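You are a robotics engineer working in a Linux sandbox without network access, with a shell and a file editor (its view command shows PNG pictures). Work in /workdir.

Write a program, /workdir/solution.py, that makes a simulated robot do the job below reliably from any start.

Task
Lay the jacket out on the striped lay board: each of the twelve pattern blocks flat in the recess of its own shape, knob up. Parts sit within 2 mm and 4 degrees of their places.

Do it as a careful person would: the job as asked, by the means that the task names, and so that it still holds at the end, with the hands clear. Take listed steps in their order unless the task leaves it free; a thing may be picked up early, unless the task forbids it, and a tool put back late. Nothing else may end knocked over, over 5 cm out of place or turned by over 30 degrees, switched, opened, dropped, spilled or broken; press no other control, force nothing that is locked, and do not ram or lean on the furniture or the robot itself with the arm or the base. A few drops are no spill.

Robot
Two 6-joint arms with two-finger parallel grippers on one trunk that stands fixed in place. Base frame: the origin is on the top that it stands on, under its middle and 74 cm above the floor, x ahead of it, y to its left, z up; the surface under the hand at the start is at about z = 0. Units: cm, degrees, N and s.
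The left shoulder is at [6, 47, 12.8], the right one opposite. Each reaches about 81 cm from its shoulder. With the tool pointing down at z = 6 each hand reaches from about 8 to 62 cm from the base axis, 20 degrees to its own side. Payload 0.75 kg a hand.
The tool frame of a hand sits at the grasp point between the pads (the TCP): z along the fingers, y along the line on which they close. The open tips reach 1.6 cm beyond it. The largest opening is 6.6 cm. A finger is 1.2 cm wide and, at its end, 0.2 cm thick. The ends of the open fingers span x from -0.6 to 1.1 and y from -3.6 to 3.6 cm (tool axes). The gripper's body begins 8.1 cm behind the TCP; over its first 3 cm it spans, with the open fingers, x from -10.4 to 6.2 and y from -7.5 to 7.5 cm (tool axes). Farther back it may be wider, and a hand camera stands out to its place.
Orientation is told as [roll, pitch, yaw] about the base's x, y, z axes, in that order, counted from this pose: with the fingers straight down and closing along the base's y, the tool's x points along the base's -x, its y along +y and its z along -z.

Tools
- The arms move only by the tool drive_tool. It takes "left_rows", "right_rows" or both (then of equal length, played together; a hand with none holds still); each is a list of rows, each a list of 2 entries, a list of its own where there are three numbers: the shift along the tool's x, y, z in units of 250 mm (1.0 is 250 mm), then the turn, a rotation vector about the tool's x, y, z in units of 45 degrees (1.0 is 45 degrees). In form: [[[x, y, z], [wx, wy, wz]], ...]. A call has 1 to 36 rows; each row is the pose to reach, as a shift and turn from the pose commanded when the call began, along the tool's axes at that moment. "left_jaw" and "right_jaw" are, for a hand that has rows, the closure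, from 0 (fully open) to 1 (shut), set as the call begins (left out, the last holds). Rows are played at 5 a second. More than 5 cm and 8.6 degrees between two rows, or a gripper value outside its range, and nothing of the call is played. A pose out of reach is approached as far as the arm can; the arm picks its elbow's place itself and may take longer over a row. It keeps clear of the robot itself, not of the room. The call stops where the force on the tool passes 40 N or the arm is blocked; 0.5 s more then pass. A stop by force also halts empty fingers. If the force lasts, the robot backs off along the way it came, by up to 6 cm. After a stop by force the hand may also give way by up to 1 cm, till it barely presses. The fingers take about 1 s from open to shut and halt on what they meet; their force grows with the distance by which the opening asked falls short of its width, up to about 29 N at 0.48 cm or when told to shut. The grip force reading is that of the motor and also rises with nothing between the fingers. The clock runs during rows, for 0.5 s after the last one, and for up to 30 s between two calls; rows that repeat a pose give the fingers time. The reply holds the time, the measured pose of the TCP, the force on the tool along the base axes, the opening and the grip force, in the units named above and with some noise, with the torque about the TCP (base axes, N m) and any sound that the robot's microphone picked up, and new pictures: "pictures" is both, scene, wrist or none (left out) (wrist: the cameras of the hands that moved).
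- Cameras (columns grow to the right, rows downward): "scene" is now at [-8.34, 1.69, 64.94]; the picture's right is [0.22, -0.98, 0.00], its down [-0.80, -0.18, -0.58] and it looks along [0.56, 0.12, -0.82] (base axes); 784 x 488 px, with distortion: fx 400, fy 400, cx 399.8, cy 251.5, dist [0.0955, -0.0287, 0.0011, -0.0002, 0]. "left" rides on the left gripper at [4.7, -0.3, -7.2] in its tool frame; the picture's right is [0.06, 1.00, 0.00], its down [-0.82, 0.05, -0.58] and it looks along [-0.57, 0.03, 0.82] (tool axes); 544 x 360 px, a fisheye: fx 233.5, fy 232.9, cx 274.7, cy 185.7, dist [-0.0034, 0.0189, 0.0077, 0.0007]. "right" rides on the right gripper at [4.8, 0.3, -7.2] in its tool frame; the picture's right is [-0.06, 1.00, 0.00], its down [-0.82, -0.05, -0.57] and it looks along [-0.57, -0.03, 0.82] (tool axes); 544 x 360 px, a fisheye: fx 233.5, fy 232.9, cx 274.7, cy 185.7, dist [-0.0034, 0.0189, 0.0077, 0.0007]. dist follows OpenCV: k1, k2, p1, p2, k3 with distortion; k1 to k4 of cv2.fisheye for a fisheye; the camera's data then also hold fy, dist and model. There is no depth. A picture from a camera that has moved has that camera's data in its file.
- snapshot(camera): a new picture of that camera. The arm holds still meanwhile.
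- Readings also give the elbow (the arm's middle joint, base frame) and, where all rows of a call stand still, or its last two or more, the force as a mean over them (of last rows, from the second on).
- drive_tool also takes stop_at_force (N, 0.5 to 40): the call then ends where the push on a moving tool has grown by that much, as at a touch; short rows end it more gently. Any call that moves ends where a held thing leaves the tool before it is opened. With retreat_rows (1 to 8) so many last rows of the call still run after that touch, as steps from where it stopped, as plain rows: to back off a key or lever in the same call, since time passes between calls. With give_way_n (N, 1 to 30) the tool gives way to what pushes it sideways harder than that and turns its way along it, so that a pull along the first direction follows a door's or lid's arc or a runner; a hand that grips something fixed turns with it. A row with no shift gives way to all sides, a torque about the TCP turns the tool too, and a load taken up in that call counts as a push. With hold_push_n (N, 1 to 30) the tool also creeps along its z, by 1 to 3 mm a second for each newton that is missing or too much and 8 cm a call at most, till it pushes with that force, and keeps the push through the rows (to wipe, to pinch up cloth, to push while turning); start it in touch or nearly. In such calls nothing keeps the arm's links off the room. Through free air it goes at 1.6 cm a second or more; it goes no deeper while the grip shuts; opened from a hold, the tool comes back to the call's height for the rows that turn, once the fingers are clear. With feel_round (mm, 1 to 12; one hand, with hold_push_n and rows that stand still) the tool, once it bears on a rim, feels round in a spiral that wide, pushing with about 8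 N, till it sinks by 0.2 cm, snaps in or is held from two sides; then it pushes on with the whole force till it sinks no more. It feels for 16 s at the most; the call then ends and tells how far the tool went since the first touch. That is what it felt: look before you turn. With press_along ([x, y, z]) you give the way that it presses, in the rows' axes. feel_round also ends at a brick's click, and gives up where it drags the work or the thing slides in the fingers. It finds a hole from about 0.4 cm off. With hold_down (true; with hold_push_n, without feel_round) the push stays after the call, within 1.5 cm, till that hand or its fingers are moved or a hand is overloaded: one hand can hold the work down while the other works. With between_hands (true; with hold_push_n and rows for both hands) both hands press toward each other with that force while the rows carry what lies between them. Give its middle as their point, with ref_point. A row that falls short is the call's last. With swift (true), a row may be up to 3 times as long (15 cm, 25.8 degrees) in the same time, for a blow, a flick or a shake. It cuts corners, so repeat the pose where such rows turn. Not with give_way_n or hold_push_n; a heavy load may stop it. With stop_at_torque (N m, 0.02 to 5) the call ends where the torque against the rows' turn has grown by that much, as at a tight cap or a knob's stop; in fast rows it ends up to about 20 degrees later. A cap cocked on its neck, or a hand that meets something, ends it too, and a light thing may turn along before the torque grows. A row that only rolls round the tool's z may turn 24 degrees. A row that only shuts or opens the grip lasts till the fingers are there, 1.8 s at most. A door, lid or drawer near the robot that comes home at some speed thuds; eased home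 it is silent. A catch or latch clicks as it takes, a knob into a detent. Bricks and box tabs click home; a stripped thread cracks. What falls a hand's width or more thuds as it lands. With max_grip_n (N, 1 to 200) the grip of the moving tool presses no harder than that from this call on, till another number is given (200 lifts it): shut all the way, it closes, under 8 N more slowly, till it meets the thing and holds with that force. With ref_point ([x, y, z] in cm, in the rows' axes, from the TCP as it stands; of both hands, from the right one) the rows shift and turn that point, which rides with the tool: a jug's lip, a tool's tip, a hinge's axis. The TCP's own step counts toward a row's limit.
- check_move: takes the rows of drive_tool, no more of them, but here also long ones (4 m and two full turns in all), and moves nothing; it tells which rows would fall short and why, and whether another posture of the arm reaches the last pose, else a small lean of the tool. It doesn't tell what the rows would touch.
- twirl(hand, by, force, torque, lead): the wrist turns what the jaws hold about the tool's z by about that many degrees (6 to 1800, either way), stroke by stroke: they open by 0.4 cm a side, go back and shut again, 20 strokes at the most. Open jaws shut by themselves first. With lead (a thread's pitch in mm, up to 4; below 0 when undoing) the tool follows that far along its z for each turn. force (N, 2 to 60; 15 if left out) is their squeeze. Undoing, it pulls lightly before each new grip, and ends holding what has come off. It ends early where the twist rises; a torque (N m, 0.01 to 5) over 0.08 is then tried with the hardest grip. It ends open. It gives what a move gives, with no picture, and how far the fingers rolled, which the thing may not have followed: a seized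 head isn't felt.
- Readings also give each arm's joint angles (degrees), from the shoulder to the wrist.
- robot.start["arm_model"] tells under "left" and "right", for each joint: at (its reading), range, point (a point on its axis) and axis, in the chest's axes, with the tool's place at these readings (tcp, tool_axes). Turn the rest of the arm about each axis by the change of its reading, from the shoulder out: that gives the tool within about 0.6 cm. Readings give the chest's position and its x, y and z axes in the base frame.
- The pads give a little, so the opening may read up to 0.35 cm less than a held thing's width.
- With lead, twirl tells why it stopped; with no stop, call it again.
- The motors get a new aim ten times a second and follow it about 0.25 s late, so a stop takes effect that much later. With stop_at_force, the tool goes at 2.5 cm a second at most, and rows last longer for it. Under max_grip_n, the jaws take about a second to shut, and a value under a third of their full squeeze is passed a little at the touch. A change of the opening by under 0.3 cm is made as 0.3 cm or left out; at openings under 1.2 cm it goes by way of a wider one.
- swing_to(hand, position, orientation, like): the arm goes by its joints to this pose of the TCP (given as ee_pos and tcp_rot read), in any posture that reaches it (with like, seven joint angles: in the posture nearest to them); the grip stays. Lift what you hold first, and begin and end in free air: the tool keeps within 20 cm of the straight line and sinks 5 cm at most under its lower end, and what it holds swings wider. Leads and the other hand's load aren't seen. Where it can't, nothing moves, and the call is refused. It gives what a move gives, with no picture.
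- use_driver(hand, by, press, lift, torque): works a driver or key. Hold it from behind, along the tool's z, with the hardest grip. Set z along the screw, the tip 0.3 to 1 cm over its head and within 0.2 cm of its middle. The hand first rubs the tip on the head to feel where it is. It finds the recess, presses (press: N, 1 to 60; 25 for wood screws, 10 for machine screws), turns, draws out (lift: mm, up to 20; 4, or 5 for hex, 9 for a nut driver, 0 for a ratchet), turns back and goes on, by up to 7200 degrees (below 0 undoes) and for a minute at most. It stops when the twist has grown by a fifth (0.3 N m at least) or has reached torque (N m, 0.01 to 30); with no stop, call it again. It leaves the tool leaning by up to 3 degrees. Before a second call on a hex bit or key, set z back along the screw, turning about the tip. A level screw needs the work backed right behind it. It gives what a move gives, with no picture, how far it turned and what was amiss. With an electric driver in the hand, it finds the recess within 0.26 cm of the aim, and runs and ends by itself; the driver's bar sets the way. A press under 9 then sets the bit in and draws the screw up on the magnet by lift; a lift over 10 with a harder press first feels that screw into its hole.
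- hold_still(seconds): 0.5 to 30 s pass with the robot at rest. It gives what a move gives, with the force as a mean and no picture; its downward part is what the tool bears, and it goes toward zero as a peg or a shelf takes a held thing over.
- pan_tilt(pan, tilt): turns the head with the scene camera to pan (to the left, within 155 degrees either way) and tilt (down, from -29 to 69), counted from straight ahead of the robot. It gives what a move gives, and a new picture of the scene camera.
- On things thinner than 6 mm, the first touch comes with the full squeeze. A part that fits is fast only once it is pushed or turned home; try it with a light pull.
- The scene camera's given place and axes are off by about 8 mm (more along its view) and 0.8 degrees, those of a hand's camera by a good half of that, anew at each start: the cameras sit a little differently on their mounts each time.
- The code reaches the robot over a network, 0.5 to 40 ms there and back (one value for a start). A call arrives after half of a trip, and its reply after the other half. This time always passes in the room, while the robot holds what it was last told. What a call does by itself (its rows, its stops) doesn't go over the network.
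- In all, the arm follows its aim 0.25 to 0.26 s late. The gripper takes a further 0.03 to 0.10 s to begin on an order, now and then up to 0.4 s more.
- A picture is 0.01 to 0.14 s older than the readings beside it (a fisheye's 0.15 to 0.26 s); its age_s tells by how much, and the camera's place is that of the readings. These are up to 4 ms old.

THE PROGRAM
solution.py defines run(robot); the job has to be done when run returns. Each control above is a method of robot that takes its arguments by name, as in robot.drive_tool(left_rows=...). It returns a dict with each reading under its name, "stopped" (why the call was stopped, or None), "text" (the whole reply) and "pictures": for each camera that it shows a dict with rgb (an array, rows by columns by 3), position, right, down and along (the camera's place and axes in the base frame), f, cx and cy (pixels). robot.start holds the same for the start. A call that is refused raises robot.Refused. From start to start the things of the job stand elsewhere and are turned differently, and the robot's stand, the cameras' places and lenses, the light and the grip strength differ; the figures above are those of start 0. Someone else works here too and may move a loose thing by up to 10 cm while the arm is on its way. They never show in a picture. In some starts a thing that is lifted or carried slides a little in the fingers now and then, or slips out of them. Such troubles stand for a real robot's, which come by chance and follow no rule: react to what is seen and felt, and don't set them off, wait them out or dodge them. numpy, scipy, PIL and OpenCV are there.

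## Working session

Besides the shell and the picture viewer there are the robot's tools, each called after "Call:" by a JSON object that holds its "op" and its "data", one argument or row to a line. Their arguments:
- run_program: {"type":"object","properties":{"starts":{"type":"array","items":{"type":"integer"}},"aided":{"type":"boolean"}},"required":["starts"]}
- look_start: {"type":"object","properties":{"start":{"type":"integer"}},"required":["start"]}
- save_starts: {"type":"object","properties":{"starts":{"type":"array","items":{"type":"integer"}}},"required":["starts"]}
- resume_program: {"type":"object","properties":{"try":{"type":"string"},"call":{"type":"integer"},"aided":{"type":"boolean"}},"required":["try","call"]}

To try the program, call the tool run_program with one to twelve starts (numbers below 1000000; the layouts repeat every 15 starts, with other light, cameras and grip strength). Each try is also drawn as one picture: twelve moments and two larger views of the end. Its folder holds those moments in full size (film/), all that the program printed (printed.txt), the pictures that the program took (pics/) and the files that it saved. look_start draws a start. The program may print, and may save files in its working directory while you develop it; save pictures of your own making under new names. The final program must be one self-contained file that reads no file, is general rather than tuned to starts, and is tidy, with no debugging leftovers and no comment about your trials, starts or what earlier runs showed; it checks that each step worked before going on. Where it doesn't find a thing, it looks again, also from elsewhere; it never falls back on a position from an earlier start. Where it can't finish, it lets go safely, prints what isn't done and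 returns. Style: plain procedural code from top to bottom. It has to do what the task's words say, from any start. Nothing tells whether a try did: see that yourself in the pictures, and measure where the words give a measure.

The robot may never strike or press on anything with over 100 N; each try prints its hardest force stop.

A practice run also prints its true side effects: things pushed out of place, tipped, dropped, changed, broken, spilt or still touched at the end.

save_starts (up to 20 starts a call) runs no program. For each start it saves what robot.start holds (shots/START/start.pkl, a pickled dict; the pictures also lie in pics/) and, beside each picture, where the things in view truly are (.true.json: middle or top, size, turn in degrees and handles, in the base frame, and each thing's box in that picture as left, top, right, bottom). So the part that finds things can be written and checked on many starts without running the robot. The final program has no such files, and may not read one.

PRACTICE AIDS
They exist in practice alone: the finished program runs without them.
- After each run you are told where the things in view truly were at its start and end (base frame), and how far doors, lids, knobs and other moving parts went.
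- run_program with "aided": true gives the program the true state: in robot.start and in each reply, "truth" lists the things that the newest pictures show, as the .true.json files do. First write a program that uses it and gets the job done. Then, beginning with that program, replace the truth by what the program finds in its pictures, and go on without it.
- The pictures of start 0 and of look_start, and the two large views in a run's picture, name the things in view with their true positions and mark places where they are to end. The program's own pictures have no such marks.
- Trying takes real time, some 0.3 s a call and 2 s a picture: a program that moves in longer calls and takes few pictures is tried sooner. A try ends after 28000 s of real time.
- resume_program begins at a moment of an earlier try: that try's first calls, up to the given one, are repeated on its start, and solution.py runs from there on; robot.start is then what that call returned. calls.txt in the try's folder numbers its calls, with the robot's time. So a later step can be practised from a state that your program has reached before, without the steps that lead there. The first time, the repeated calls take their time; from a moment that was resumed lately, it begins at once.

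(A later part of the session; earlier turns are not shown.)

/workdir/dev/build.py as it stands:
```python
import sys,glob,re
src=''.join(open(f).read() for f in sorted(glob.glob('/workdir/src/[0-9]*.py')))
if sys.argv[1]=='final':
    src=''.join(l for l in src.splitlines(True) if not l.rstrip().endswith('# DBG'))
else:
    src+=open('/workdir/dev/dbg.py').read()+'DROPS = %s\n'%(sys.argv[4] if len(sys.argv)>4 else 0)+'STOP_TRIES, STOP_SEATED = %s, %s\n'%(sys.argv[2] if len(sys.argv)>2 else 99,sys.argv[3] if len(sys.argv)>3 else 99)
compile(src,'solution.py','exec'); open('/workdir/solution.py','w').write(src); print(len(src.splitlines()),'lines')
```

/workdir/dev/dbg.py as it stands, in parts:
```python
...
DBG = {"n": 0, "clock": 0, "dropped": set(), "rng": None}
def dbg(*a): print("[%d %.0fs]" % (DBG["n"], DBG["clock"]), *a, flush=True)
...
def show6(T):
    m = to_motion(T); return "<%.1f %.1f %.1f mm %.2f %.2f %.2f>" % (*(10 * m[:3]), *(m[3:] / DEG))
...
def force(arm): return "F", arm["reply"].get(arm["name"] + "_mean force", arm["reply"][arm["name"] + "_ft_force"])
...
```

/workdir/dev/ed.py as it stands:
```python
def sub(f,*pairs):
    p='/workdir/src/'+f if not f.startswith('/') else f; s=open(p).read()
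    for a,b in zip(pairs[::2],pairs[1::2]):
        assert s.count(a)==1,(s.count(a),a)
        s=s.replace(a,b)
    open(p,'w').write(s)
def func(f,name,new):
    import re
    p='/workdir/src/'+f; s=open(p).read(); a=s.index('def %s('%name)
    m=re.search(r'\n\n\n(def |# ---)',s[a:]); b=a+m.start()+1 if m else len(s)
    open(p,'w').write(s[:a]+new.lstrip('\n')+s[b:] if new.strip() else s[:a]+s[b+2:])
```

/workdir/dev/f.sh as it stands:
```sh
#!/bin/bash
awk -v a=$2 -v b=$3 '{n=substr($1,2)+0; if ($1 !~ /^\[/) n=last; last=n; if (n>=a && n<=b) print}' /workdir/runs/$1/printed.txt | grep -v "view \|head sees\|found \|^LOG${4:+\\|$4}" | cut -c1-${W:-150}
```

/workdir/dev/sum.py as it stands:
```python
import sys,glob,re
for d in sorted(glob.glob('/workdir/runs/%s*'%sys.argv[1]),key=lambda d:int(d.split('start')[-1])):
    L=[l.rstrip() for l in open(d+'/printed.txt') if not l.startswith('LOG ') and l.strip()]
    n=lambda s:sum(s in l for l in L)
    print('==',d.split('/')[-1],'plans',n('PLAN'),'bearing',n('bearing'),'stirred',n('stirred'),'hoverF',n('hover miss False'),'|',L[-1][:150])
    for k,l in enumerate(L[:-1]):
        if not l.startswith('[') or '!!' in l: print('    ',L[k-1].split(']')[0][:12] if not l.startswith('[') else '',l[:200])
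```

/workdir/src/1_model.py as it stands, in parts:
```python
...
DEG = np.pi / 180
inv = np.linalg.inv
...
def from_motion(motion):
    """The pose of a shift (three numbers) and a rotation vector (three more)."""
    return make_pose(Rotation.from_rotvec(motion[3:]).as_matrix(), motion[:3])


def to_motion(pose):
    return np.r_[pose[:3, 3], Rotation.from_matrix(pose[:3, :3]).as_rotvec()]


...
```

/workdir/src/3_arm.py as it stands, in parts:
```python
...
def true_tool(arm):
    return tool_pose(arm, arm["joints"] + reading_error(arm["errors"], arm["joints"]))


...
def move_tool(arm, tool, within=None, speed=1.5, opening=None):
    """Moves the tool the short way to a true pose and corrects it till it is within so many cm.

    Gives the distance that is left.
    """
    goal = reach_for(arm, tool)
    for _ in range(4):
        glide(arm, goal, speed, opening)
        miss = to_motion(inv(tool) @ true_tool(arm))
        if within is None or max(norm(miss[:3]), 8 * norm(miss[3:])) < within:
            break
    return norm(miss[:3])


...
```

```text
truly, at the start (base frame, cm): lay board middle [26.7, -6.2, 1.2], turned -1.0 degrees; forepart block middle [19.9, -35.6, 1.4], turned -38.0 degrees; backpart block middle [64.7, 24.7, 1.4], turned -4.0 degrees; backpart block middle [51.2, -27.3, 1.4], turned 178.0 degrees; forepart block middle [29.6, 23.0, 1.4], turned -15.0 degrees; sleeve block middle [48.7, 22.6, 1.4], turned 138.0 degrees; undersleeve block middle [48.8, -41.0, 1.4], turned -14.0 degrees; collar block middle [55.8, 2.3, 1.4], turned 60.0 degrees; belt block middle [67.5, -1.8, 1.4], turned 130.0 degrees; undersleeve block middle [47.0, 42.5, 1.4], turned 164.0 degrees; sleeve block middle [34.4, -29.9, 1.4], turned -107.0 degrees;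 pocket block middle [70.1, -13.0, 1.4], turned -78.0 degrees; pocket block middle [57.5, 39.7, 1.4], turned -78.0 degrees
truly, at the end (base frame, cm): lay board middle [26.7, -6.2, 1.2], turned -1.0 degrees; forepart block middle [16.5, -15.3, 3.0], turned -1.0 degrees; backpart block middle [16.7, -9.0, 3.0], turned 179.0 degrees; backpart block middle [16.8, -2.9, 3.0], turned -2.0 degrees; forepart block middle [16.8, 3.5, 3.0], turned 179.0 degrees; sleeve block middle [31.5, -16.5, 3.0], turned 179.0 degrees; undersleeve block middle [30.8, -11.6, 3.0], turned -2.0 degrees; collar block middle [30.3, -7.9, 3.0], turned -1.0 degrees; belt block middle [30.0, -4.5, 3.0], turned 179.0 degrees; undersleeve block middle [31.1, -0.9, 3.0], turned 178.0 degrees; sleeve block middle [31.9, 3.9, 3.0], turned -1.0 degrees; pocket block middle [41.5, -10.1, 3.0], turned -2.0 degrees; pocket block middle [41.6, -3.0, 3.0], turned 179.0 degrees
-------------------------------------------------------------------------------------------------------------------------------------------------------------------------------------------------------------------------------------------------------------------------------------------------------------------------------------------------------------------------------------------------------------------------------------------------------------------------------------------------------------------------------------------------------------------------------------------------------------------------------------------------------------------------------------------------------------------------------------------------------------------------------------------------------------------------------------------------------------------------------------------------------------------------------------------------------------------------------------------------------------------------------------------------------------------------------------------------------------------------------------------------------------------------------------------------------------------------------------------------------------------------------------------------------------------------------------------------------------------------------------------------------------------------------------------------------------------------------------------------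--------------------------------------------------------------------------------------------------------------------------------------------------------------------------------------------------------------------------------------------------------------------------------------------------------------------------------------------------------------------------------------------------------------------------------------------------------------------------------------------------------------------------------------------------------------------------------------------------------------------------------------------------------------------------------------------------------------------------------------------------------------------------------------------------------------------------------------------------------------------------------------------------------------------------------------------------------------------------------------------------------------------------------------------------------------------------------------------------

start 213: the program ran to its end; ended at 1052 s after 495 calls; force stops 0; side effects: none; picture: runs/017_start213/film.png
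truly, at the start (base frame, cm): lay board middle [32.0, 15.0, 1.2], turned -90.0 degrees; forepart block middle [11.0, -16.6, 1.4], turned 172.0 degrees; backpart block middle [39.4, 48.9, 1.4], turned -82.0 degrees; backpart block middle [40.7, -23.8, 1.4], turned 109.0 degrees; forepart block middle [21.6, 47.4, 1.4], turned -85.0 degrees; sleeve block middle [30.1, 46.7, 1.4], turned -86.0 degrees; undersleeve block middle [53.8, -7.8, 1.4], turned 7.0 degrees; collar block middle [58.4, 30.0, 1.4], turned 115.0 degrees; belt block middle [56.0, 0.7, 1.4], turned -37.0 degrees; undersleeve block middle [57.5, 14.4, 1.4], turned 66.0 degrees; sleeve block middle [29.8, -18.0, 1.4], turned -89.0 degrees; pocket block middle [50.4, 8.1, 1.4], turned -88.0 degrees; pocket block middle [50.4, 25.8, 1.4], turned -29.0 degrees
truly, at the end (base frame, cm): lay board middle [32.0, 15.0, 1.2], turned -90.0 degrees; forepart block middle [22.6, 24.9, 3.0], turned -90.0 degrees; backpart block middle [28.9, 25.0, 3.0], turned 90.0 degrees; backpart block middle [35.2, 24.9, 3.0], turned -90.0 degrees; forepart block middle [41.5, 24.9, 3.0], turned 90.0 degrees; sleeve block middle [21.9, 9.9, 3.0], turned 90.0 degrees; undersleeve block middle [26.7, 10.8, 3.0], turned -90.0 degrees; collar block middle [30.5, 11.3, 3.0], turned -90.0 degrees; belt block middle [33.8, 11.8, 3.0], turned 90.0 degrees; undersleeve block middle [37.5, 10.8, 3.0], turned 90.0 degrees; sleeve block middle [42.2, 10.1, 3.0], turned -89.0 degrees; pocket block middle [35.6, 0.2, 3.0], turned 90.0 degrees; pocket block middle [28.4, 0.2, 3.0], turned -90.0 degrees
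------------------------------------------------------------------------------------------------------------------------------------------------------------------------------------------------------------------------------------------------------------------------------------------------------------------------------------------------------------------------------------------------------------------------------------------------------------------------------------------------------------------------------------------------------------------------------------------------------------------------------------------------------------------------------------------------------------------------------------------------------------------------------------------------------------------------------------------------------------------------------------------------------------------------------------------------------------------------------------------------------------------------------------------------------------------------------------------------------------------------------------------------------------------------------------------------------------------------------------------------------------------------------------------------------------------------------------------------------------------------------------------------------------------------------------------------------------------------------------------------------------------------------------------------------------------------------------------------------------------------------------------------------------------------------------------------------------------------------------------------------------------------------------------------------------------------------------------------------------------------------------------------------------------------------------------------------------------------------------------------------------------------------------------------------------------------------------------------------------------------------------------------------------------------------------------------------------------------------------------------------------------------------------------------------------------------------------------------------------------------------------------------------------------------------------------------------------------------------------------------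---------------------------------------------------------------------------------------------------

start 214: the program ran to its end; ended at 940 s after 453 calls; force stops 0; side effects: none; picture: runs/017_start214/film.png
truly, at the start (base frame, cm): lay board middle [29.4, -6.2, 1.2], turned 90.0 degrees; forepart block middle [24.4, -41.3, 1.4], turned -105.0 degrees; backpart block middle [45.2, 23.6, 1.4], turned -86.0 degrees; backpart block middle [51.0, -34.2, 1.4], turned 97.0 degrees; forepart block middle [18.0, 28.2, 1.4], turned 155.0 degrees; sleeve block middle [33.5, 31.3, 1.4], turned -83.0 degrees; undersleeve block middle [65.2, -34.4, 1.4], turned -180.0 degrees; collar block middle [58.2, -4.8, 1.4], turned 134.0 degrees; belt block middle [59.2, -20.4, 1.4], turned 18.0 degrees; undersleeve block middle [50.5, 37.8, 1.4], turned 169.0 degrees; sleeve block middle [42.2, -40.8, 1.4], turned -91.0 degrees; pocket block middle [72.8, -8.8, 1.4], turned -160.0 degrees; pocket block middle [67.3, 17.8, 1.4], turned 148.0 degrees
truly, at the end (base frame, cm): lay board middle [29.4, -6.2, 1.2], turned 90.0 degrees; forepart block middle [38.9, -16.1, 3.0], turned 90.0 degrees; backpart block middle [32.6, -16.3, 3.0], turned -90.0 degrees; backpart block middle [26.3, -16.3, 3.0], turned 90.0 degrees; forepart block middle [20.0, -16.3, 3.0], turned -90.0 degrees; sleeve block middle [39.6, -1.2, 3.0], turned -90.0 degrees; undersleeve block middle [34.9, -1.9, 3.0], turned 90.0 degrees; collar block middle [31.0, -2.6, 3.0], turned 90.0 degrees; belt block middle [27.7, -3.1, 3.0], turned -89.0 degrees; undersleeve block middle [24.1, -2.0, 3.0], turned -90.0 degrees; sleeve block middle [19.2, -1.2, 3.0], turned 90.0 degrees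; pocket block middle [32.9, 8.7, 3.0], turned 90.0 degrees; pocket block middle [25.8, 8.6, 3.0], turned -90.0 degrees
------------------------------------------------------------------------------------------------------------------------------------------------------------------------------------------------------------------------------------------------------------------------------------------------------------------------------------------------------------------------------------------------------------------------------------------------------------------------------------------------------------------------------------------------------------------------------------------------------------------------------------------------------------------------------------------------------------------------------------------------------------------------------------------------------------------------------------------------------------------------------------------------------------------------------------------------------------------------------------------------------------------------------------------------------------------------------------------------------------------------------------------------------------------------------------------------------------------------------------------------------------------------------------------------------------------------------------------------------------------------------------------------------------------------------------------------------------------------------------------------------------------------------------------------------------------------------------------------------------------------------------------------------------------------------------------------------------------------------------------------------------------------------------------------------------------------------------------------------------------------------------------------------------------------------------------------------------------------------------------------------------------------------------------------------------------------------------------------------------------------------------------------------------------------------------------------------------------------------------------------------------------------------------------------------------------------------------------------------------------------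---------------------------------------------------------------------------------------------------------------------------------------------------------------------------------------------------------------------------

start 215: the program ran to its end; ended at 867 s after 433 calls; force stops 0; side effects: none; picture: runs/017_start215/film.png
truly, at the start (base frame, cm): lay board middle [32.1, -8.3, 1.2], turned -84.0 degrees; forepart block middle [22.2, -40.3, 1.4], turned 87.0 degrees; backpart block middle [46.9, 23.2, 1.4], turned -114.0 degrees; backpart block middle [45.6, -39.1, 1.4], turned 97.0 degrees; forepart block middle [26.2, 24.0, 1.4], turned -85.0 degrees; sleeve block middle [35.2, 20.9, 1.4], turned -82.0 degrees; undersleeve block middle [53.1, -33.6, 1.4], turned -91.0 degrees; collar block middle [55.9, -19.8, 1.4], turned -1.0 degrees; belt block middle [65.4, -37.5, 1.4], turned 155.0 degrees; undersleeve block middle [65.4, 25.6, 1.4], turned -139.0 degrees; sleeve block middle [30.4, -37.7, 1.4], turned -87.0 degrees; pocket block middle [64.2, -46.7, 1.4], turned -154.0 degrees; pocket block middle [60.5, 5.4, 1.4], turned -109.0 degrees
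truly, at the end (base frame, cm): lay board middle [32.1, -8.3, 1.2], turned -84.0 degrees; forepart block middle [21.8, 0.8, 3.0], turned -84.0 degrees; backpart block middle [28.0, 1.3, 3.0], turned 96.0 degrees; backpart block middle [34.2, 2.0, 3.0], turned -84.0 degrees; forepart block middle [40.5, 2.5, 3.0], turned 96.0 degrees; sleeve block middle [22.5, -14.3, 3.0], turned 95.0 degrees; undersleeve block middle [27.2, -13.0, 3.0], turned -85.0 degrees; collar block middle [30.9, -12.1, 3.0], turned -84.0 degrees; belt block middle [34.1, -11.2, 3.0], turned 96.0 degrees; undersleeve block middle [37.9, -12.0, 3.0], turned 95.0 degrees; sleeve block middle [42.7, -12.2, 3.0], turned -84.0 degrees; pocket block middle [30.0, -23.3, 3.0], turned -84.0 degrees; pocket block middle [37.2, -22.6, 3.0], turned 96.0 degrees
-------------------------------------------------------------------------------------------------------------------------------------------------------------------------------------------------------------------------------------------------------------------------------------------------------------------------------------------------------------------------------------------------------------------------------------------------------------------------------------------------------------------------------------------------------------------------------------------------------------------------------------------------------------------------------------------------------------------------------------------------------------------------------------------------------------------------------------------------------------------------------------------------------------------------------------------------------------------------------------------------------------------------------------------------------------------------------------------------------------------------------------------------------------------------------------------------------------------------------------------------------------------------------------------------------------------------------------------------------------------------------------------------------------------------------------------------------------------------------------------------------------------------------------------------------------------------------------------------------------------------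--------------------------------------------------------------------------------------------------------------------------------------------------------------------------------------------------------------------------------------------------------------------------------------------------------------------------------------------------------------------------------------------------------------------------------------------------------------------------------------------------------------------------------------------------------------------------------------------------------------------------------------------------------------------------------------------------------------------------------------------------------------------------------------------------------------------------------------------------------------------------------------------------------------------------------------------------------------------------

start 216: the program ran to its end; ended at 942 s after 450 calls; force stops 0; side effects: none; picture: runs/017_start216/film.png
truly, at the start (base frame, cm): lay board middle [27.2, -4.6, 1.2], turned 10.0 degrees; forepart block middle [31.5, -44.5, 1.4], turned -63.0 degrees; backpart block middle [42.9, 24.7, 1.4], turned -88.0 degrees; backpart block middle [70.6, -30.3, 1.4], turned -95.0 degrees; forepart block middle [16.8, 25.3, 1.4], turned 136.0 degrees; sleeve block middle [30.3, 25.9, 1.4], turned -95.0 degrees; undersleeve block middle [56.8, -46.5, 1.4], turned -17.0 degrees; collar block middle [63.4, -9.1, 1.4], turned 9.0 degrees; belt block middle [61.5, 0.2, 1.4], turned 25.0 degrees; undersleeve block middle [54.4, 30.6, 1.4], turned 122.0 degrees; sleeve block middle [30.1, -31.0, 1.4], turned 172.0 degrees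; pocket block middle [43.9, -34.9, 1.4], turned -61.0 degrees; pocket block middle [55.2, 8.4, 1.4], turned 164.0 degrees
truly, at the end (base frame, cm): lay board middle [27.2, -4.6, 1.2], turned 10.0 degrees; forepart block middle [19.0, -15.7, 3.0], turned 10.0 degrees; backpart block middle [17.8, -9.4, 3.0], turned -170.0 degrees; backpart block middle [16.7, -3.3, 3.0], turned 10.0 degrees; forepart block middle [15.7, 3.0, 3.0], turned -170.0 degrees; sleeve block middle [34.0, -13.8, 3.0], turned -170.0 degrees; undersleeve block middle [32.3, -9.1, 3.0], turned 10.0 degrees; collar block middle [31.0, -5.5, 3.0], turned 9.0 degrees; belt block middle [30.0, -2.4, 3.0], turned 10.0 degrees; undersleeve block middle [30.4, 1.4, 3.0], turned -170.0 degrees; sleeve block middle [30.2, 6.3, 3.0], turned 10.0 degrees; pocket block middle [42.4, -5.5, 3.0], turned 10.0 degrees; pocket block middle [41.1, 1.6, 3.0], turned -170.0 degrees
--------------------------------------------------------------------------------------------------------------------------------------------------------------------------------------------------------------------------------------------------------------------------------------------------------------------------------------------------------------------------------------------------------------------------------------------------------------------------------------------------------------------------------------------------------------------------------------------------------------------------------------------------------------------------------------------------------------------------------------------------------------------------------------------------------------------------------------------------------------------------------------------------------------------------------------------------------------------------------------------------------------------------------------------------------------------------------------------------------------------------------------------------------------------------------------------------------------------------------------------------------------------------------------------------------------------------------------------------------------------------------------------------------------------------------------------------------------------------------------------------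-------------------------------------------------------------------------------------------------------------------------------------------------------------------------------------------------------------------------------------------------------------------------------------------------------------------------------------------------------------------------------------------------------------------------------------------------------------------------------------------------------------------------------------------------------------------------------------------------------------------------------------------------------------------------------------------------------------------------------------------------------------------------------------------------------------------------------------------------------------------------------------------------------------------------------------------------------------------------------------------------------------------------------------------------------------------------------------------------

start 217: the program ran to its end; ended at 840 s after 408 calls; force stops 0; side effects: none; picture: runs/017_start217/film.png
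truly, at the start (base frame, cm): lay board middle [27.0, -5.0, 1.2], turned -90.0 degrees; forepart block middle [12.8, -33.4, 1.4], turned 178.0 degrees; backpart block middle [22.9, 37.0, 1.4], turned -56.0 degrees; backpart block middle [33.6, -35.7, 1.4], turned 91.0 degrees; forepart block middle [6.3, 23.6, 1.4], turned 8.0 degrees; sleeve block middle [39.2, 24.2, 1.4], turned 151.0 degrees; undersleeve block middle [54.3, -38.6, 1.4], turned -111.0 degrees; collar block middle [57.6, -15.4, 1.4], turned -32.0 degrees; belt block middle [46.5, -9.6, 1.4], turned 120.0 degrees; undersleeve block middle [61.8, 10.4, 1.4], turned -93.0 degrees; sleeve block middle [24.9, -34.4, 1.4], turned -94.0 degrees; pocket block middle [49.5, -27.0, 1.4], turned -78.0 degrees; pocket block middle [46.5, 8.5, 1.4], turned 88.0 degrees
truly, at the end (base frame, cm): lay board middle [27.0, -5.0, 1.2], turned -90.0 degrees; forepart block middle [17.6, 5.0, 3.0], turned -90.0 degrees; backpart block middle [23.9, 5.0, 3.0], turned 90.0 degrees; backpart block middle [30.1, 5.0, 3.0], turned -90.0 degrees; forepart block middle [36.5, 4.9, 3.0], turned 90.0 degrees; sleeve block middle [16.8, -10.0, 3.0], turned 90.0 degrees; undersleeve block middle [21.7, -9.2, 3.0], turned -90.0 degrees; collar block middle [25.4, -8.7, 3.0], turned -90.0 degrees; belt block middle [28.7, -8.2, 3.0], turned 90.0 degrees; undersleeve block middle [32.4, -9.2, 3.0], turned 90.0 degrees; sleeve block middle [37.1, -10.1, 3.0], turned -90.0 degrees; pocket block middle [23.4, -19.8, 3.0], turned -90.0 degrees; pocket block middle [30.7, -19.7, 3.0], turned 90.0 degrees
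------------------------------------------------------------------------------------------------------------------------------------------------------------------------------------------------------------------------------------------------------------------------------------------------------------------------------------------------------------------------------------------------------------------------------------------------------------------------------------------------------------------------------------------------------------------------------------------------------------------------------------------------------------------------------------------------------------------------------------------------------------------------------------------------------------------------------------------------------------------------------------------------------------------------------------------------------------------------------------------------------------------------------------------------------------------------------------------------------------------------------------------------------------------------------------------------------------------------------------------------------------------------------------------------------------------------------------------------------------------------------------------------------------------------------------------------------------------------------------------------------------------------------------------------------------------------------------------------------------------------------------------------------------------------------------------------------------------------------------------------------------------------------------------------------------------------------------------------------------------------------------------------------------------------------------------------------------------------------------------------------------------------------------------------------------------------------------------------------------------------------------------------------------------------------------------------------------------------------------------------------------------------------------------------------------------------------------------------------------------------------------------------------------------------------------------------------------------------------------------------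---------------------------------------------------------------------------------------------------

start 218: the program ran to its end; ended at 800 s after 398 calls; force stops 0; side effects: none; picture: runs/017_start218/film.png
truly, at the start (base frame, cm): lay board middle [27.8, -3.7, 1.2], turned 0.0 degrees; forepart block middle [17.3, -26.9, 1.4], turned -39.0 degrees; backpart block middle [59.4, 26.0, 1.4], turned 42.0 degrees; backpart block middle [40.7, -23.1, 1.4], turned -180.0 degrees; forepart block middle [12.7, 23.4, 1.4], turned -156.0 degrees; sleeve block middle [28.8, 21.2, 1.4], turned -93.0 degrees; undersleeve block middle [55.6, -30.0, 1.4], turned -58.0 degrees; collar block middle [41.2, 24.4, 1.4], turned 34.0 degrees; belt block middle [56.8, -3.8, 1.4], turned 0.0 degrees; undersleeve block middle [27.1, 43.1, 1.4], turned 3.0 degrees; sleeve block middle [37.4, -35.5, 1.4], turned -147.0 degrees; pocket block middle [63.4, -26.7, 1.4], turned -94.0 degrees; pocket block middle [57.1, 5.5, 1.4], turned 26.0 degrees
truly, at the end (base frame, cm): lay board middle [27.8, -3.7, 1.2], turned 0.0 degrees; forepart block middle [17.8, -13.1, 3.0], turned 0.0 degrees; backpart block middle [17.8, -6.7, 3.0], turned 180.0 degrees; backpart block middle [17.8, -0.5, 3.0], turned 0.0 degrees; forepart block middle [17.8, 5.7, 3.0], turned 180.0 degrees; sleeve block middle [32.9, -13.9, 3.0], turned 180.0 degrees; undersleeve block middle [32.0, -9.0, 3.0], turned 0.0 degrees; collar block middle [31.4, -5.3, 3.0], turned 0.0 degrees; belt block middle [31.1, -1.9, 3.0], turned 0.0 degrees; undersleeve block middle [32.0, 1.7, 3.0], turned 180.0 degrees; sleeve block middle [32.9, 6.5, 3.0], turned 0.0 degrees; pocket block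 middle [42.7, -7.2, 3.0], turned 0.0 degrees; pocket block middle [42.6, -0.1, 3.0], turned -180.0 degrees
------------------------------------------------------------------------------------------------------------------------------------------------------------------------------------------------------------------------------------------------------------------------------------------------------------------------------------------------------------------------------------------------------------------------------------------------------------------------------------------------------------------------------------------------------------------------------------------------------------------------------------------------------------------------------------------------------------------------------------------------------------------------------------------------------------------------------------------------------------------------------------------------------------------------------------------------------------------------------------------------------------------------------------------------------------------------------------------------------------------------------------------------------------------------------------------------------------------------------------------------------------------------------------------------------------------------------------------------------------------------------------------------------------------------------------------------------------------------------------------------------------------------------------------------------------------------------------------------------------------------------------------------------------------------------------------------------------------------------------------------------------------------------------------------------------------------------------------------------------------------------------------------------------------------------------------------------------------------------------------------------------------------------------------------------------------------------------------------------------------------------------------------------------------------------------------------------------------------------------------------------------------------------------------------------------------------------------------------------------------------------------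---------------------------------------------------------------------------------------------------------------------------------------------------------------------------------------------------------------
```

```bash
cd /workdir && python3 dev/sum.py 017; python3 dev/t50.py 017 | cut -c1-150
```

```text
== 017_start207 plans 14 bearing 14 stirred 8 hoverF 0 | All twelve blocks lie flat in their recesses.
     [248 512s Taking stock, as a pose is out of the right arm's reach.
== 017_start208 plans 13 bearing 12 stirred 1 hoverF 0 | All twelve blocks lie flat in their recesses.
== 017_start209 plans 15 bearing 13 stirred 4 hoverF 0 | All twelve blocks lie flat in their recesses.
     [57 140s Taking stock, as the green backpart doesn't lie flat in its recess.
== 017_start210 plans 14 bearing 15 stirred 11 hoverF 0 | All twelve blocks lie flat in their recesses.
== 017_start211 plans 15 bearing 13 stirred 7 hoverF 0 | All twelve blocks lie flat in their recesses.
== 017_start212 plans 14 bearing 13 stirred 2 hoverF 0 | All twelve blocks lie flat in their recesses.
== 017_start213 plans 19 bearing 14 stirred 5 hoverF 0 | All twelve blocks lie flat in their recesses.
     [99 233s Taking stock, as the green backpart doesn't lie flat in its recess.
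     [133 313s Taking stock, as the fingers don't get to the knob of the tan collar.
      [171 396s] !! None ["left hand out of reach, approached as far as the arm can: row 5 (row 5: the arm would meet the robot's body; short by 0.3 cm and 0.0 degrees)"]
     [171 396s Taking stock, as the left arm stopped short (out of reach).
== 017_start214 plans 19 bearing 12 stirred 3 hoverF 0 | All twelve blocks lie flat in their recesses.
     [363 724s Taking stock, as the fingers don't get to the knob of the tan pocket.
== 017_start215 plans 15 bearing 13 stirred 6 hoverF 0 | All twelve blocks lie flat in their recesses.
     [313 639s Taking stock, as the fingers don't get to the knob of the tan undersleeve.
== 017_start216 plans 15 bearing 16 stirred 13 hoverF 0 | All twelve blocks lie flat in their recesses.
     [232 500s Taking stock, as the tan backpart doesn't lie flat in its recess.
== 017_start217 plans 14 bearing 13 stirred 6 hoverF 0 | All twelve blocks lie flat in their recesses.
== 017_start218 plans 13 bearing 12 stirred 4 hoverF 0 | All twelve blocks lie flat in their recesses.
grips 165
0 25 3 err med 1.0 p90 1.7 max 1.9 z: min -0.8 max 0.7
25 30 2 err med 1.0 p90 1.1 max 1.1 z: min -0.8 max -0.5
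30 35 6 err med 0.9 p90 1.1 max 1.2 z: min -0.4 max 0.3
35 40 13 err med 0.7 p90 2.2 max 3.1 z: min -0.8 max 0.6
40 45 16 err med 0.7 p90 1.2 max 1.3 z: min -0.5 max 1.0
45 50 16 err med 0.9 p90 1.2 max 2.7 z: min -0.8 max 1.3
50 60 14 err med 0.9 p90 1.0 max 1.1 z: min -0.6 max 0.9
60 80 18 err med 0.7 p90 1.0 max 1.1 z: min -0.8 max 0.7
80 110 34 err med 0.9 p90 1.2 max 1.2 z: min -1.1 max 0.9
110 170 43 err med 0.8 p90 1.1 max 1.4 z: min -1.0 max 0.9
seatings 148
25 30 9 tries [0 8 1] stirs mean 1.00
30 35 7 tries [0 6 1] stirs mean 1.00
35 40 12 tries [ 0 10  2] stirs mean 0.50
40 45 15 tries [ 0 14  1] stirs mean 0.40
45 50 10 tries [ 0 10] stirs mean 0.30
50 60 18 tries [ 0 18] stirs mean 0.28
60 80 32 tries [ 0 28  3  1] stirs mean 0.66
80 110 37 tries [ 0 35  2] stirs mean 0.32
110 170 8 tries [0 8] stirs mean 0.12
017_start207 [289 588s] PLAN tan backpart right tilt 28 heading 140 seat (48.22 -30 2 2 [65. 61. 36. -4. 56.  8.]
017_start210 [76 194s] PLAN green backpart left tilt 0 heading -90 seat (52.37 21.3 2 4 [-63.  25.  95.   0.  60. 120.]
017_start210 [119 286s] PLAN green forepart left tilt 0 heading -100 seat (17.11 32 3 5 [-50.  39.  73.  -0.  68. 144.]
017_start211 [209 445s] PLAN tan backpart right tilt 12 heading -100 seat (48.16 -3 2 2 [ 53.  56.  41.   8.  74. -39.]
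017_start212 [28 82s] PLAN green undersleeve right tilt 0 heading 90 seat (49.11 -4 2 2 [ 55.  33.  84.   0.  64. -34.]
017_start213 [267 593s] PLAN green sleeve right tilt 28 heading 140 seat (23.02 -15 2 2 [59. 66. 28. -5. 58. 10.]
017_start215 [103 228s] PLAN green forepart left tilt 0 heading -90 seat (26.10 25. 2 2 [-53.  60.  36.  -1.  84. 122.]
017_start216 [169 357s] PLAN green sleeve right tilt 8 heading 100 seat (30.05 -30. 2 3 [ 63.  62.  31.   6.  81. -47.]
017_start216 [237 512s] PLAN tan backpart right tilt 0 heading 70 seat (16.78 -3.12 2 2 [76. 35. 79.  0. 66. -3.]
017_start216 [275 587s] PLAN tan pocket left tilt 24 heading -30 seat (55.55 8.25 0 2 3 [-57.  47.  62.  18.  53. -45.]
017_start217 [51 137s] PLAN green sleeve right tilt 0 heading 90 seat (24.02 -34.32 2 2 [50. 41. 69.  0. 70. 50.]
by tilt
0 1 elbow 0 40 8 tries [0 7 1] stirs mean 0.62
0 1 elbow 40 170 72 tries [ 0 67  4  1] stirs mean 0.42
4 9 elbow 0 40 4 tries [0 3 1] stirs mean 1.50
4 9 elbow 40 170 8 tries [0 8] stirs mean 0.50
12 17 elbow 0 40 2 tries [0 2] stirs mean 0.00
12 17 elbow 40 170 16 tries [ 0 15  1] stirs mean 0.38
20 25 elbow 0 40 3 tries [0 3] stirs mean 0.33
20 25 elbow 40 170 13 tries [ 0 12  1] stirs mean 0.38
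28 33 elbow 0 40 11 tries [0 9 2] stirs mean 0.91
28 33 elbow 40 170 11 tries [ 0 11] stirs mean 0.27
```

```bash
cd /workdir && export W=150; echo 207; dev/f.sh 017_start207 236 249 "candidate"|tail -14; echo 209; dev/f.sh 017_start209 38 58 "candidate"|tail -16; echo 213; dev/f.sh 017_start213 80 100 candidate | tail -14; dev/f.sh 017_start213 126 134 candidate; dev/f.sh 017_start213 166 172 candidate; echo 214; dev/f.sh 017_start214 345 364 candidate | tail -22; echo 215; dev/f.sh 017_start215 303 314 candidate; echo 216; dev/f.sh 017_start216 214 233 candidate | tail -14
```

```text
207
[239 490s]   low miss <-0.6 -0.2 11.0 mm -0.06 0.16 0.03>
[240 492s]   bearing <-0.7 -0.4 4.7 mm 0.12 0.15 -0.08> ('F', [1.6, 6.8, 9.3])
[241 498s]   stirred <-0.7 0.2 4.8 mm 0.30 0.06 0.03> ('F', [-0.9, 0.7, 6.1])
[242 505s]   stirred <-0.8 0.5 3.8 mm 0.54 0.01 -0.28> ('F', [0.2, 0.9, 5.7])
[243 507s]   pressed <-1.0 0.6 3.4 mm 0.36 0.47 0.09> ('F', [0.8, 4.4, 12.4])
[248 512s]    fit tan forepart 119 0.65 <-0.8 0.7 0.7 mm 2.10 2.75 0.07>
[248 512s]       free 172 0.96 <-0.1 0.3 1.5 mm 4.72 4.46 0.21>
[248 512s]    board 232 0.72 <-0.3 -0.1 0.0 mm 0.00 -0.00 0.11>
[248 512s]   hover miss True <-0.1 1.9 15.0 mm 4.84 4.58 0.06>
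Taking stock, as a pose is out of the right arm's reach.
209
[38 109s]   lifted 1.09 33.2
[41 119s]    fit green backpart 148 1.00 <0.1 -0.2 0.1 mm -0.74 0.01 -0.02>
[41 119s]    board 364 0.82 <-0.0 0.9 0.1 mm -0.11 -0.14 0.18>
[46 125s]    fit green backpart 148 1.00 <-0.0 0.0 0.1 mm -0.17 -0.05 -0.02>
[46 125s]    board 223 0.72 <-0.1 0.5 -0.1 mm 0.07 0.02 0.00>
[46 125s]   hover miss True <0.9 -0.2 12.0 mm -0.17 -0.25 -0.01>
[50 130s]   low miss <-0.2 1.6 8.2 mm -0.11 -0.05 -0.61>
[51 132s]   bearing <-0.1 -0.1 4.2 mm -0.04 0.05 -0.51> ('F', [-0.1, 1.4, 8.1])
[52 133s]   pressed <-0.0 -0.2 1.4 mm 0.24 -0.29 0.18> ('F', [-4.1, 4.1, 18.2])
[57 140s]    fit green backpart 168 0.76 <-1.5 -0.6 -2.5 mm 5.63 1.76 -0.80>
[57 140s]       free 220 1.00 <0.0 0.9 3.6 mm 11.72 0.03 -0.14>
[57 140s]   confirm <0.0 0.9 3.6 mm 11.72 0.03 -0.14>
Taking stock, as the green backpart doesn't lie flat in its recess.
213
[81 200s]   at grip <0.4 -0.6 -0.4 mm -0.16 0.11 -0.13>
[83 204s]   lifted 1.15 21.0
[86 215s]    fit green backpart 164 1.00 <-0.1 -0.1 0.1 mm -0.13 0.02 -0.05>
[86 215s]    board 373 0.76 <0.1 0.0 0.3 mm -0.09 -0.27 0.16>
[91 221s]    fit green backpart 164 1.00 <-0.1 0.0 0.1 mm -0.16 -0.10 0.04>
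[91 221s]    board 225 0.67 <0.1 0.4 -0.0 mm -0.24 0.08 -0.32>
[91 221s]   hover miss True <-0.6 -0.4 10.7 mm 0.11 0.07 0.60>
[92 223s]   low miss <-0.4 0.3 8.5 mm -0.06 -0.01 0.41>
[93 224s]   bearing <0.6 0.0 4.3 mm -0.00 -0.18 -0.16> ('F', [-0.5, 0.3, 8.7])
[94 226s]   pressed <0.6 -0.3 0.8 mm 0.20 -0.43 -0.14> ('F', [-2.6, 2.5, 13.8])
[99 233s]    fit green backpart 185 0.79 <-1.1 -0.2 -3.3 mm 6.19 1.53 -1.56>
[99 233s]       free 218 1.00 <0.6 1.5 3.6 mm 12.41 0.03 -0.86>
[99 233s]   confirm <0.6 1.5 3.6 mm 12.41 0.03 -0.86>
Taking stock, as the green backpart doesn't lie flat in its recess.
[129 297s]    fit green backpart 215 1.00 <-0.2 -0.3 -0.4 mm -1.50 0.09 0.01>
[129 297s]   confirm <-0.2 -0.3 -0.4 mm -1.50 0.09 0.01>
[129 297s] PLAN tan collar left tilt 0 heading 100 seat (58.44 29.98 0.75 yaw 114.3 tilt 0.0) -> (30.60 11.34 2.40 yaw -90.1 tilt 0.0)
[131 306s]    fit tan collar 124 1.00 <0.0 -0.0 0.2 mm -0.22 0.03 0.01>
[131 306s]   look tan collar (58.49 29.81 0.83 yaw 114.5 tilt 0.2) moved <-1.8 0.2 0.8 mm -0.23 0.04 0.22>
[133 313s]    fit tan collar 103 0.97 <0.1 -0.1 0.1 mm -0.24 0.00 -0.01>
Taking stock, as the fingers don't get to the knob of the tan collar.
[168 385s]    fit tan undersleeve 158 1.00 <0.3 0.7 -0.5 mm -0.47 0.12 0.00>
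[168 385s]   confirm <0.3 0.7 -0.5 mm -0.47 0.12 0.00>
[168 385s] PLAN green forepart left tilt 16 heading 140 seat (21.91 48.28 0.75 yaw 95.0 tilt 0.0) -> (41.38 24.00 2.40 yaw -90.1 tilt 0.0)
[170 394s]    fit green forepart 248 1.00 <0.0 0.0 0.1 mm -0.37 0.12 0.05>
[170 394s]   look green forepart (21.86 48.01 0.71 yaw 95.0 tilt 0.4) moved <-2.7 0.7 -0.4 mm -0.41 0.16 0.07>
[171 396s] !! None ["left hand out of reach, approached as far as the arm can: row 5 (row 5: the arm would meet the robot's body; short by 0.3 cm and 
Taking stock, as the left arm stopped short (out of reach).
214
[345 688s]    fit tan pocket 49 1.00 <0.1 -0.0 0.4 mm -0.05 -0.00 -0.16>
[345 688s]    board 423 0.91 <0.0 -0.0 0.5 mm 0.23 0.20 0.16>
[347 691s]    fit tan pocket 49 1.00 <-0.0 -0.2 0.2 mm -0.03 -0.00 0.13>
[347 691s]    board 250 0.87 <0.5 -0.6 -0.0 mm -0.06 -0.05 0.06>
[347 691s]   hover miss True <0.1 0.7 11.4 mm -0.05 0.02 -0.04>
[348 692s]   low miss <-0.0 -0.1 8.3 mm -0.08 0.12 0.08>
[349 694s]   bearing <0.5 0.4 1.1 mm 0.21 -0.30 -0.08> ('F', [-1.8, 0.9, 1.9])
[350 696s]   pressed <0.1 0.1 -0.2 mm 0.13 -0.17 -0.08> ('F', [-0.7, 0.1, 12.0])
[355 702s]    fit tan pocket 93 1.00 <0.3 0.6 -0.8 mm -0.08 0.05 -0.16>
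[355 702s]   confirm <0.3 0.6 -0.8 mm -0.08 0.05 -0.16>
[355 702s] PLAN tan pocket right tilt 64 heading -60 shift (73.15 -9.09 0.77 yaw 98.4 tilt 0.0) -> (29.00 27.00 0.75 yaw 141.7 tilt 0.0)
[359 720s]    fit tan pocket 78 0.96 <0.4 0.1 -0.2 mm -0.31 0.10 -0.00>
[359 720s]   look tan pocket (73.12 -8.93 0.51 yaw 20.3 tilt 0.3) moved <1.6 -0.0 -2.6 mm -0.20 0.32 -78.15>
[359 720s] PLAN tan pocket right tilt 64 heading 20 shift (73.12 -8.93 0.51 yaw 20.3 tilt 0.3) -> (29.00 27.00 0.75 yaw 63.5 tilt 0.0)
[361 722s]    fit tan pocket 79 0.96 <0.5 0.1 -0.2 mm -0.25 0.14 0.09>
[361 722s]   look tan pocket (73.12 -8.92 0.51 yaw 20.1 tilt 0.3) moved <0.0 0.1 0.0 mm 0.06 0.04 -0.15>
[363 724s]    fit tan pocket 79 0.98 <0.7 -0.1 0.0 mm -0.06 0.26 -0.00>
Taking stock, as the fingers don't get to the knob of the tan pocket.
215
[303 620s]   bearing <0.1 0.1 1.0 mm 0.09 0.18 -0.09> ('F', [0.1, 1.1, 1.6])
[304 621s]   pressed <1.4 0.0 -0.5 mm 0.11 -0.20 -0.26> ('F', [2.2, -1.5, 7.8])
[309 628s]    fit tan sleeve 171 1.00 <1.1 0.1 -0.4 mm 0.98 -0.02 -0.33>
[309 628s]   confirm <1.1 0.1 -0.4 mm 0.98 -0.02 -0.33>
[309 628s] PLAN tan undersleeve left tilt 32 heading -10 seat (65.11 25.66 0.76 yaw 41.1 tilt 0.0) -> (37.51 -11.75 2.40 yaw -84.6 tilt 0.0)
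[311 636s]    fit tan undersleeve 154 0.99 <0.2 -0.2 -0.7 mm -0.07 0.56 -0.17>
[311 636s]   look tan undersleeve (65.38 25.89 0.47 yaw 40.8 tilt 0.6) moved <3.6 -0.1 -3.0 mm -0.06 0.58 -0.25>
[313 639s]    fit tan undersleeve 136 0.95 <-0.0 -0.2 -0.1 mm -0.03 0.03 0.01>
Taking stock, as the fingers don't get to the knob of the tan undersleeve.
216
[216 467s]    fit tan backpart 93 0.97 <-0.3 0.7 0.0 mm 0.32 0.08 0.18>
[216 467s]    board 389 0.93 <-1.2 1.6 -0.4 mm -0.12 0.17 0.30>
[220 472s]    fit tan backpart 155 1.00 <0.2 -0.2 0.0 mm -0.08 0.08 0.11>
[220 472s]    board 164 0.69 <-0.1 0.3 -0.1 mm -0.01 0.01 -0.03>
[220 472s]   hover miss True <0.1 -0.9 11.5 mm -0.03 0.22 -0.09>
[222 475s]   low miss <0.1 -0.1 8.5 mm -0.06 0.10 -0.06>
[223 476s]   bearing <1.7 2.3 6.9 mm 0.71 -0.39 -0.20> ('F', [0.7, -1.1, 8.1])
[224 483s]   stirred <-0.3 0.5 3.2 mm 0.31 -0.15 0.27> ('F', [-0.5, -0.4, 2.4])
[225 485s]   pressed <-0.4 2.4 2.8 mm 1.10 -0.21 0.23> ('F', [-2.0, -5.8, 12.2])
[226 492s]   stirred <0.2 0.7 1.0 mm 0.33 -0.01 -0.23> ('F', [-1.0, -1.4, 7.6])
[227 493s]   pressed <0.1 0.9 0.9 mm 0.43 -0.15 0.05> ('F', [-0.8, -6.4, 12.3])
[232 500s]    fit tan backpart 238 0.96 <-0.2 2.6 3.9 mm 10.29 0.07 -0.54>
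[232 500s]   confirm <-0.2 2.6 3.9 mm 10.29 0.07 -0.54>
Taking stock, as the tan backpart doesn't lie flat in its recess.
```

```bash
cd /workdir && cat > dev/t51.py <<'E'
import sys,glob,re,numpy as np,collections
np.set_printoptions(precision=2,suppress=True,linewidth=200)
R=[];T=[]
num=lambda l:np.array(re.findall(r'-?\d+\.\d+',l.split('<')[1].split('>')[0]),float)
for d in sorted(sum([glob.glob('/workdir/runs/%s_*'%r) for r in sys.argv[1:]],[])):
    pr=None;n=0
    for l in open(d+'/printed.txt'):
        if 'PLAN' in l:
            w=l.split(); name=w[3]+' '+w[4]; arm=w[5]; tilt=int(w[7]); head=int(w[9]); pr=None;n=0;first=None
        elif 'low miss' in l: n+=1
        elif 'bearing' in l and n==1: first=num(l)
        elif 'pressed' in l: pr=num(l)
        elif ('confirm' in l or 'hover miss' in l) and n==1 and first is not None:
            c=num(l); h=np.radians(head); Rm=np.array([[np.cos(h),np.sin(h)],[-np.sin(h),np.cos(h)]])
            if np.hypot(c[3],c[4])>3.5: T.append((d[-12:],name,arm,tilt,head,first[:2],c[3:5],'high side (heading frame)',Rm@np.array([-c[4],c[3]])))
            elif 'confirm' in l and pr is not None: R.append((name,arm,tilt,head,pr[:2]-c[:2],Rm@(pr[:2]-c[:2]),c[:2],pr[2],pr[5]-c[5]))
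            pr=None;first=None
print(len(R))
for key,f in (('arm',lambda r:r[1]),('kind',lambda r:r[0]),('tilt',lambda r:r[2]//12)):
    for k in sorted({f(r) for r in R}):
        x=[r for r in R if f(r)==k]
        print(k,len(x),'block frame',np.mean([r[4] for r in x],0),np.std([r[4] for r in x],0),'heading frame',np.mean([r[5] for r in x],0),np.std([r[5] for r in x],0),'confirm',np.mean([r[6] for r in x],0),'z %.2f yaw %.2f'%(np.mean([r[7] for r in x]),np.mean([r[8] for r in x])))
for t in T: print(*t)
E
python3 dev/t51.py 013 014 015 017
```

```text
374
left 172 block frame [0.07 0.02] [0.46 0.43] heading frame [0.06 0.07] [0.47 0.42] confirm [ 0.08 -0.03] z -0.22 yaw 0.01
right 202 block frame [-0.    0.07] [0.41 0.42] heading frame [0.04 0.03] [0.39 0.45] confirm [-0.12  0.03] z -0.29 yaw -0.00
green backpart 29 block frame [0.   0.01] [0.4  0.55] heading frame [0.32 0.09] [0.37 0.45] confirm [-0.13 -0.11] z -0.22 yaw -0.01
green forepart 32 block frame [0.25 0.01] [0.63 0.35] heading frame [0.18 0.02] [0.54 0.51] confirm [-0.02  0.04] z -0.20 yaw 0.06
green sleeve 29 block frame [0.04 0.06] [0.31 0.42] heading frame [ 0.21 -0.01] [0.32 0.37] confirm [-0.27  0.22] z -0.25 yaw 0.00
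green undersleeve 32 block frame [-0.02  0.1 ] [0.34 0.36] heading frame [0.14 0.02] [0.26 0.41] confirm [0.01 0.06] z -0.39 yaw 0.04
tan backpart 29 block frame [0.17 0.15] [0.41 0.53] heading frame [-0.12  0.07] [0.46 0.52] confirm [-0.24  0.08] z -0.34 yaw 0.03
tan belt 32 block frame [0.01 0.04] [0.37 0.43] heading frame [ 0.   -0.01] [0.39 0.41] confirm [-0.02  0.14] z -0.14 yaw -0.10
tan collar 30 block frame [-0.01  0.01] [0.37 0.36] heading frame [ 0.   -0.02] [0.35 0.38] confirm [0.02 0.12] z -0.29 yaw 0.05
tan forepart 33 block frame [-0.03  0.26] [0.47 0.46] heading frame [0.01 0.09] [0.51 0.48] confirm [-0.09 -0.18] z -0.25 yaw -0.00
tan pocket 63 block frame [-0.03 -0.04] [0.44 0.39] heading frame [-0.06  0.04] [0.42 0.41] confirm [ 0.04 -0.09] z -0.33 yaw -0.03
tan sleeve 32 block frame [ 0.   -0.01] [0.38 0.39] heading frame [ 0.07 -0.02] [0.41 0.35] confirm [ 0.2  -0.12] z -0.20 yaw 0.08
tan undersleeve 33 block frame [0.02 0.02] [0.46 0.38] heading frame [-0.08  0.24] [0.34 0.41] confirm [ 0.06 -0.05] z -0.15 yaw -0.03
0 266 block frame [0.05 0.06] [0.41 0.43] heading frame [0.03 0.08] [0.42 0.41] confirm [-0.05  0.04] z -0.24 yaw -0.00
1 56 block frame [ 0.01 -0.02] [0.52 0.39] heading frame [ 0.07 -0.01] [0.45 0.47] confirm [ 0.02 -0.08] z -0.28 yaw -0.03
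2 52 block frame [-0.03  0.09] [0.48 0.44] heading frame [ 0.11 -0.04] [0.42 0.49] confirm [ 0.01 -0.13] z -0.33 yaw 0.07
/013_start19 green backpart right 0 -90 [ 0.5 -0.6] [11.77  0.52] high side (heading frame) [-11.77  -0.52]
/014_start22 green backpart left 0 -90 [ 0.9 -1.2] [11.64  0.1 ] high side (heading frame) [-11.64  -0.1 ]
015_start108 green backpart left 0 -80 [1.8 1. ] [10.77  1.32] high side (heading frame) [-10.84   0.57]
015_start109 tan sleeve left 12 -110 [-2.  -2.3] [-7.    1.95] high side (heading frame) [7.24 0.56]
015_start115 tan forepart right 8 -100 [-0.7 -0.6] [7.23 0.01] high side (heading frame) [-7.12 -1.27]
017_start207 tan forepart right 8 130 [-0.7 -0.4] [4.84 4.58] high side (heading frame) [6.65 0.4 ]
017_start209 green backpart left 0 -90 [-0.1 -0.1] [11.72  0.03] high side (heading frame) [-11.72  -0.03]
017_start210 green backpart left 0 -90 [0.2 0.3] [11.52  0.32] high side (heading frame) [-11.52  -0.32]
017_start211 tan backpart right 12 -100 [ 0.2 -1.4] [11.48 -0.36] high side (heading frame) [-11.37  -1.64]
017_start213 green backpart left 0 -80 [0.6 0. ] [12.41  0.03] high side (heading frame) [-12.23   2.13]
017_start216 tan backpart right 32 100 [1.7 2.3] [10.29  0.07] high side (heading frame) [10.15 -1.72]
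017_start216 tan backpart right 0 70 [1.2 1.5] [ 6.91 -2.45] high side (heading frame) [7.33 0.06]
017_start217 green sleeve right 0 90 [-0.5 -0.7] [-7.94  0.41] high side (heading frame) [-7.94  0.41]
```

```bash
cd /workdir && python3 - <<'E'
exec(open('/workdir/dev/ed.py').read())
sub('3_arm.py','''        miss = to_motion(inv(tool) @ true_tool(arm))
''','''        miss = to_motion(inv(tool) @ true_tool(arm))
        if within: dbg("      mv", within, show6(from_motion(miss)), "J", (arm["joints"] - goal) / DEG, "aim", (arm["aim"] - goal) / DEG, force(arm))  # DBG
''')
E
python3 dev/build.py dev 3 99 0
```

```text
1793 lines
```

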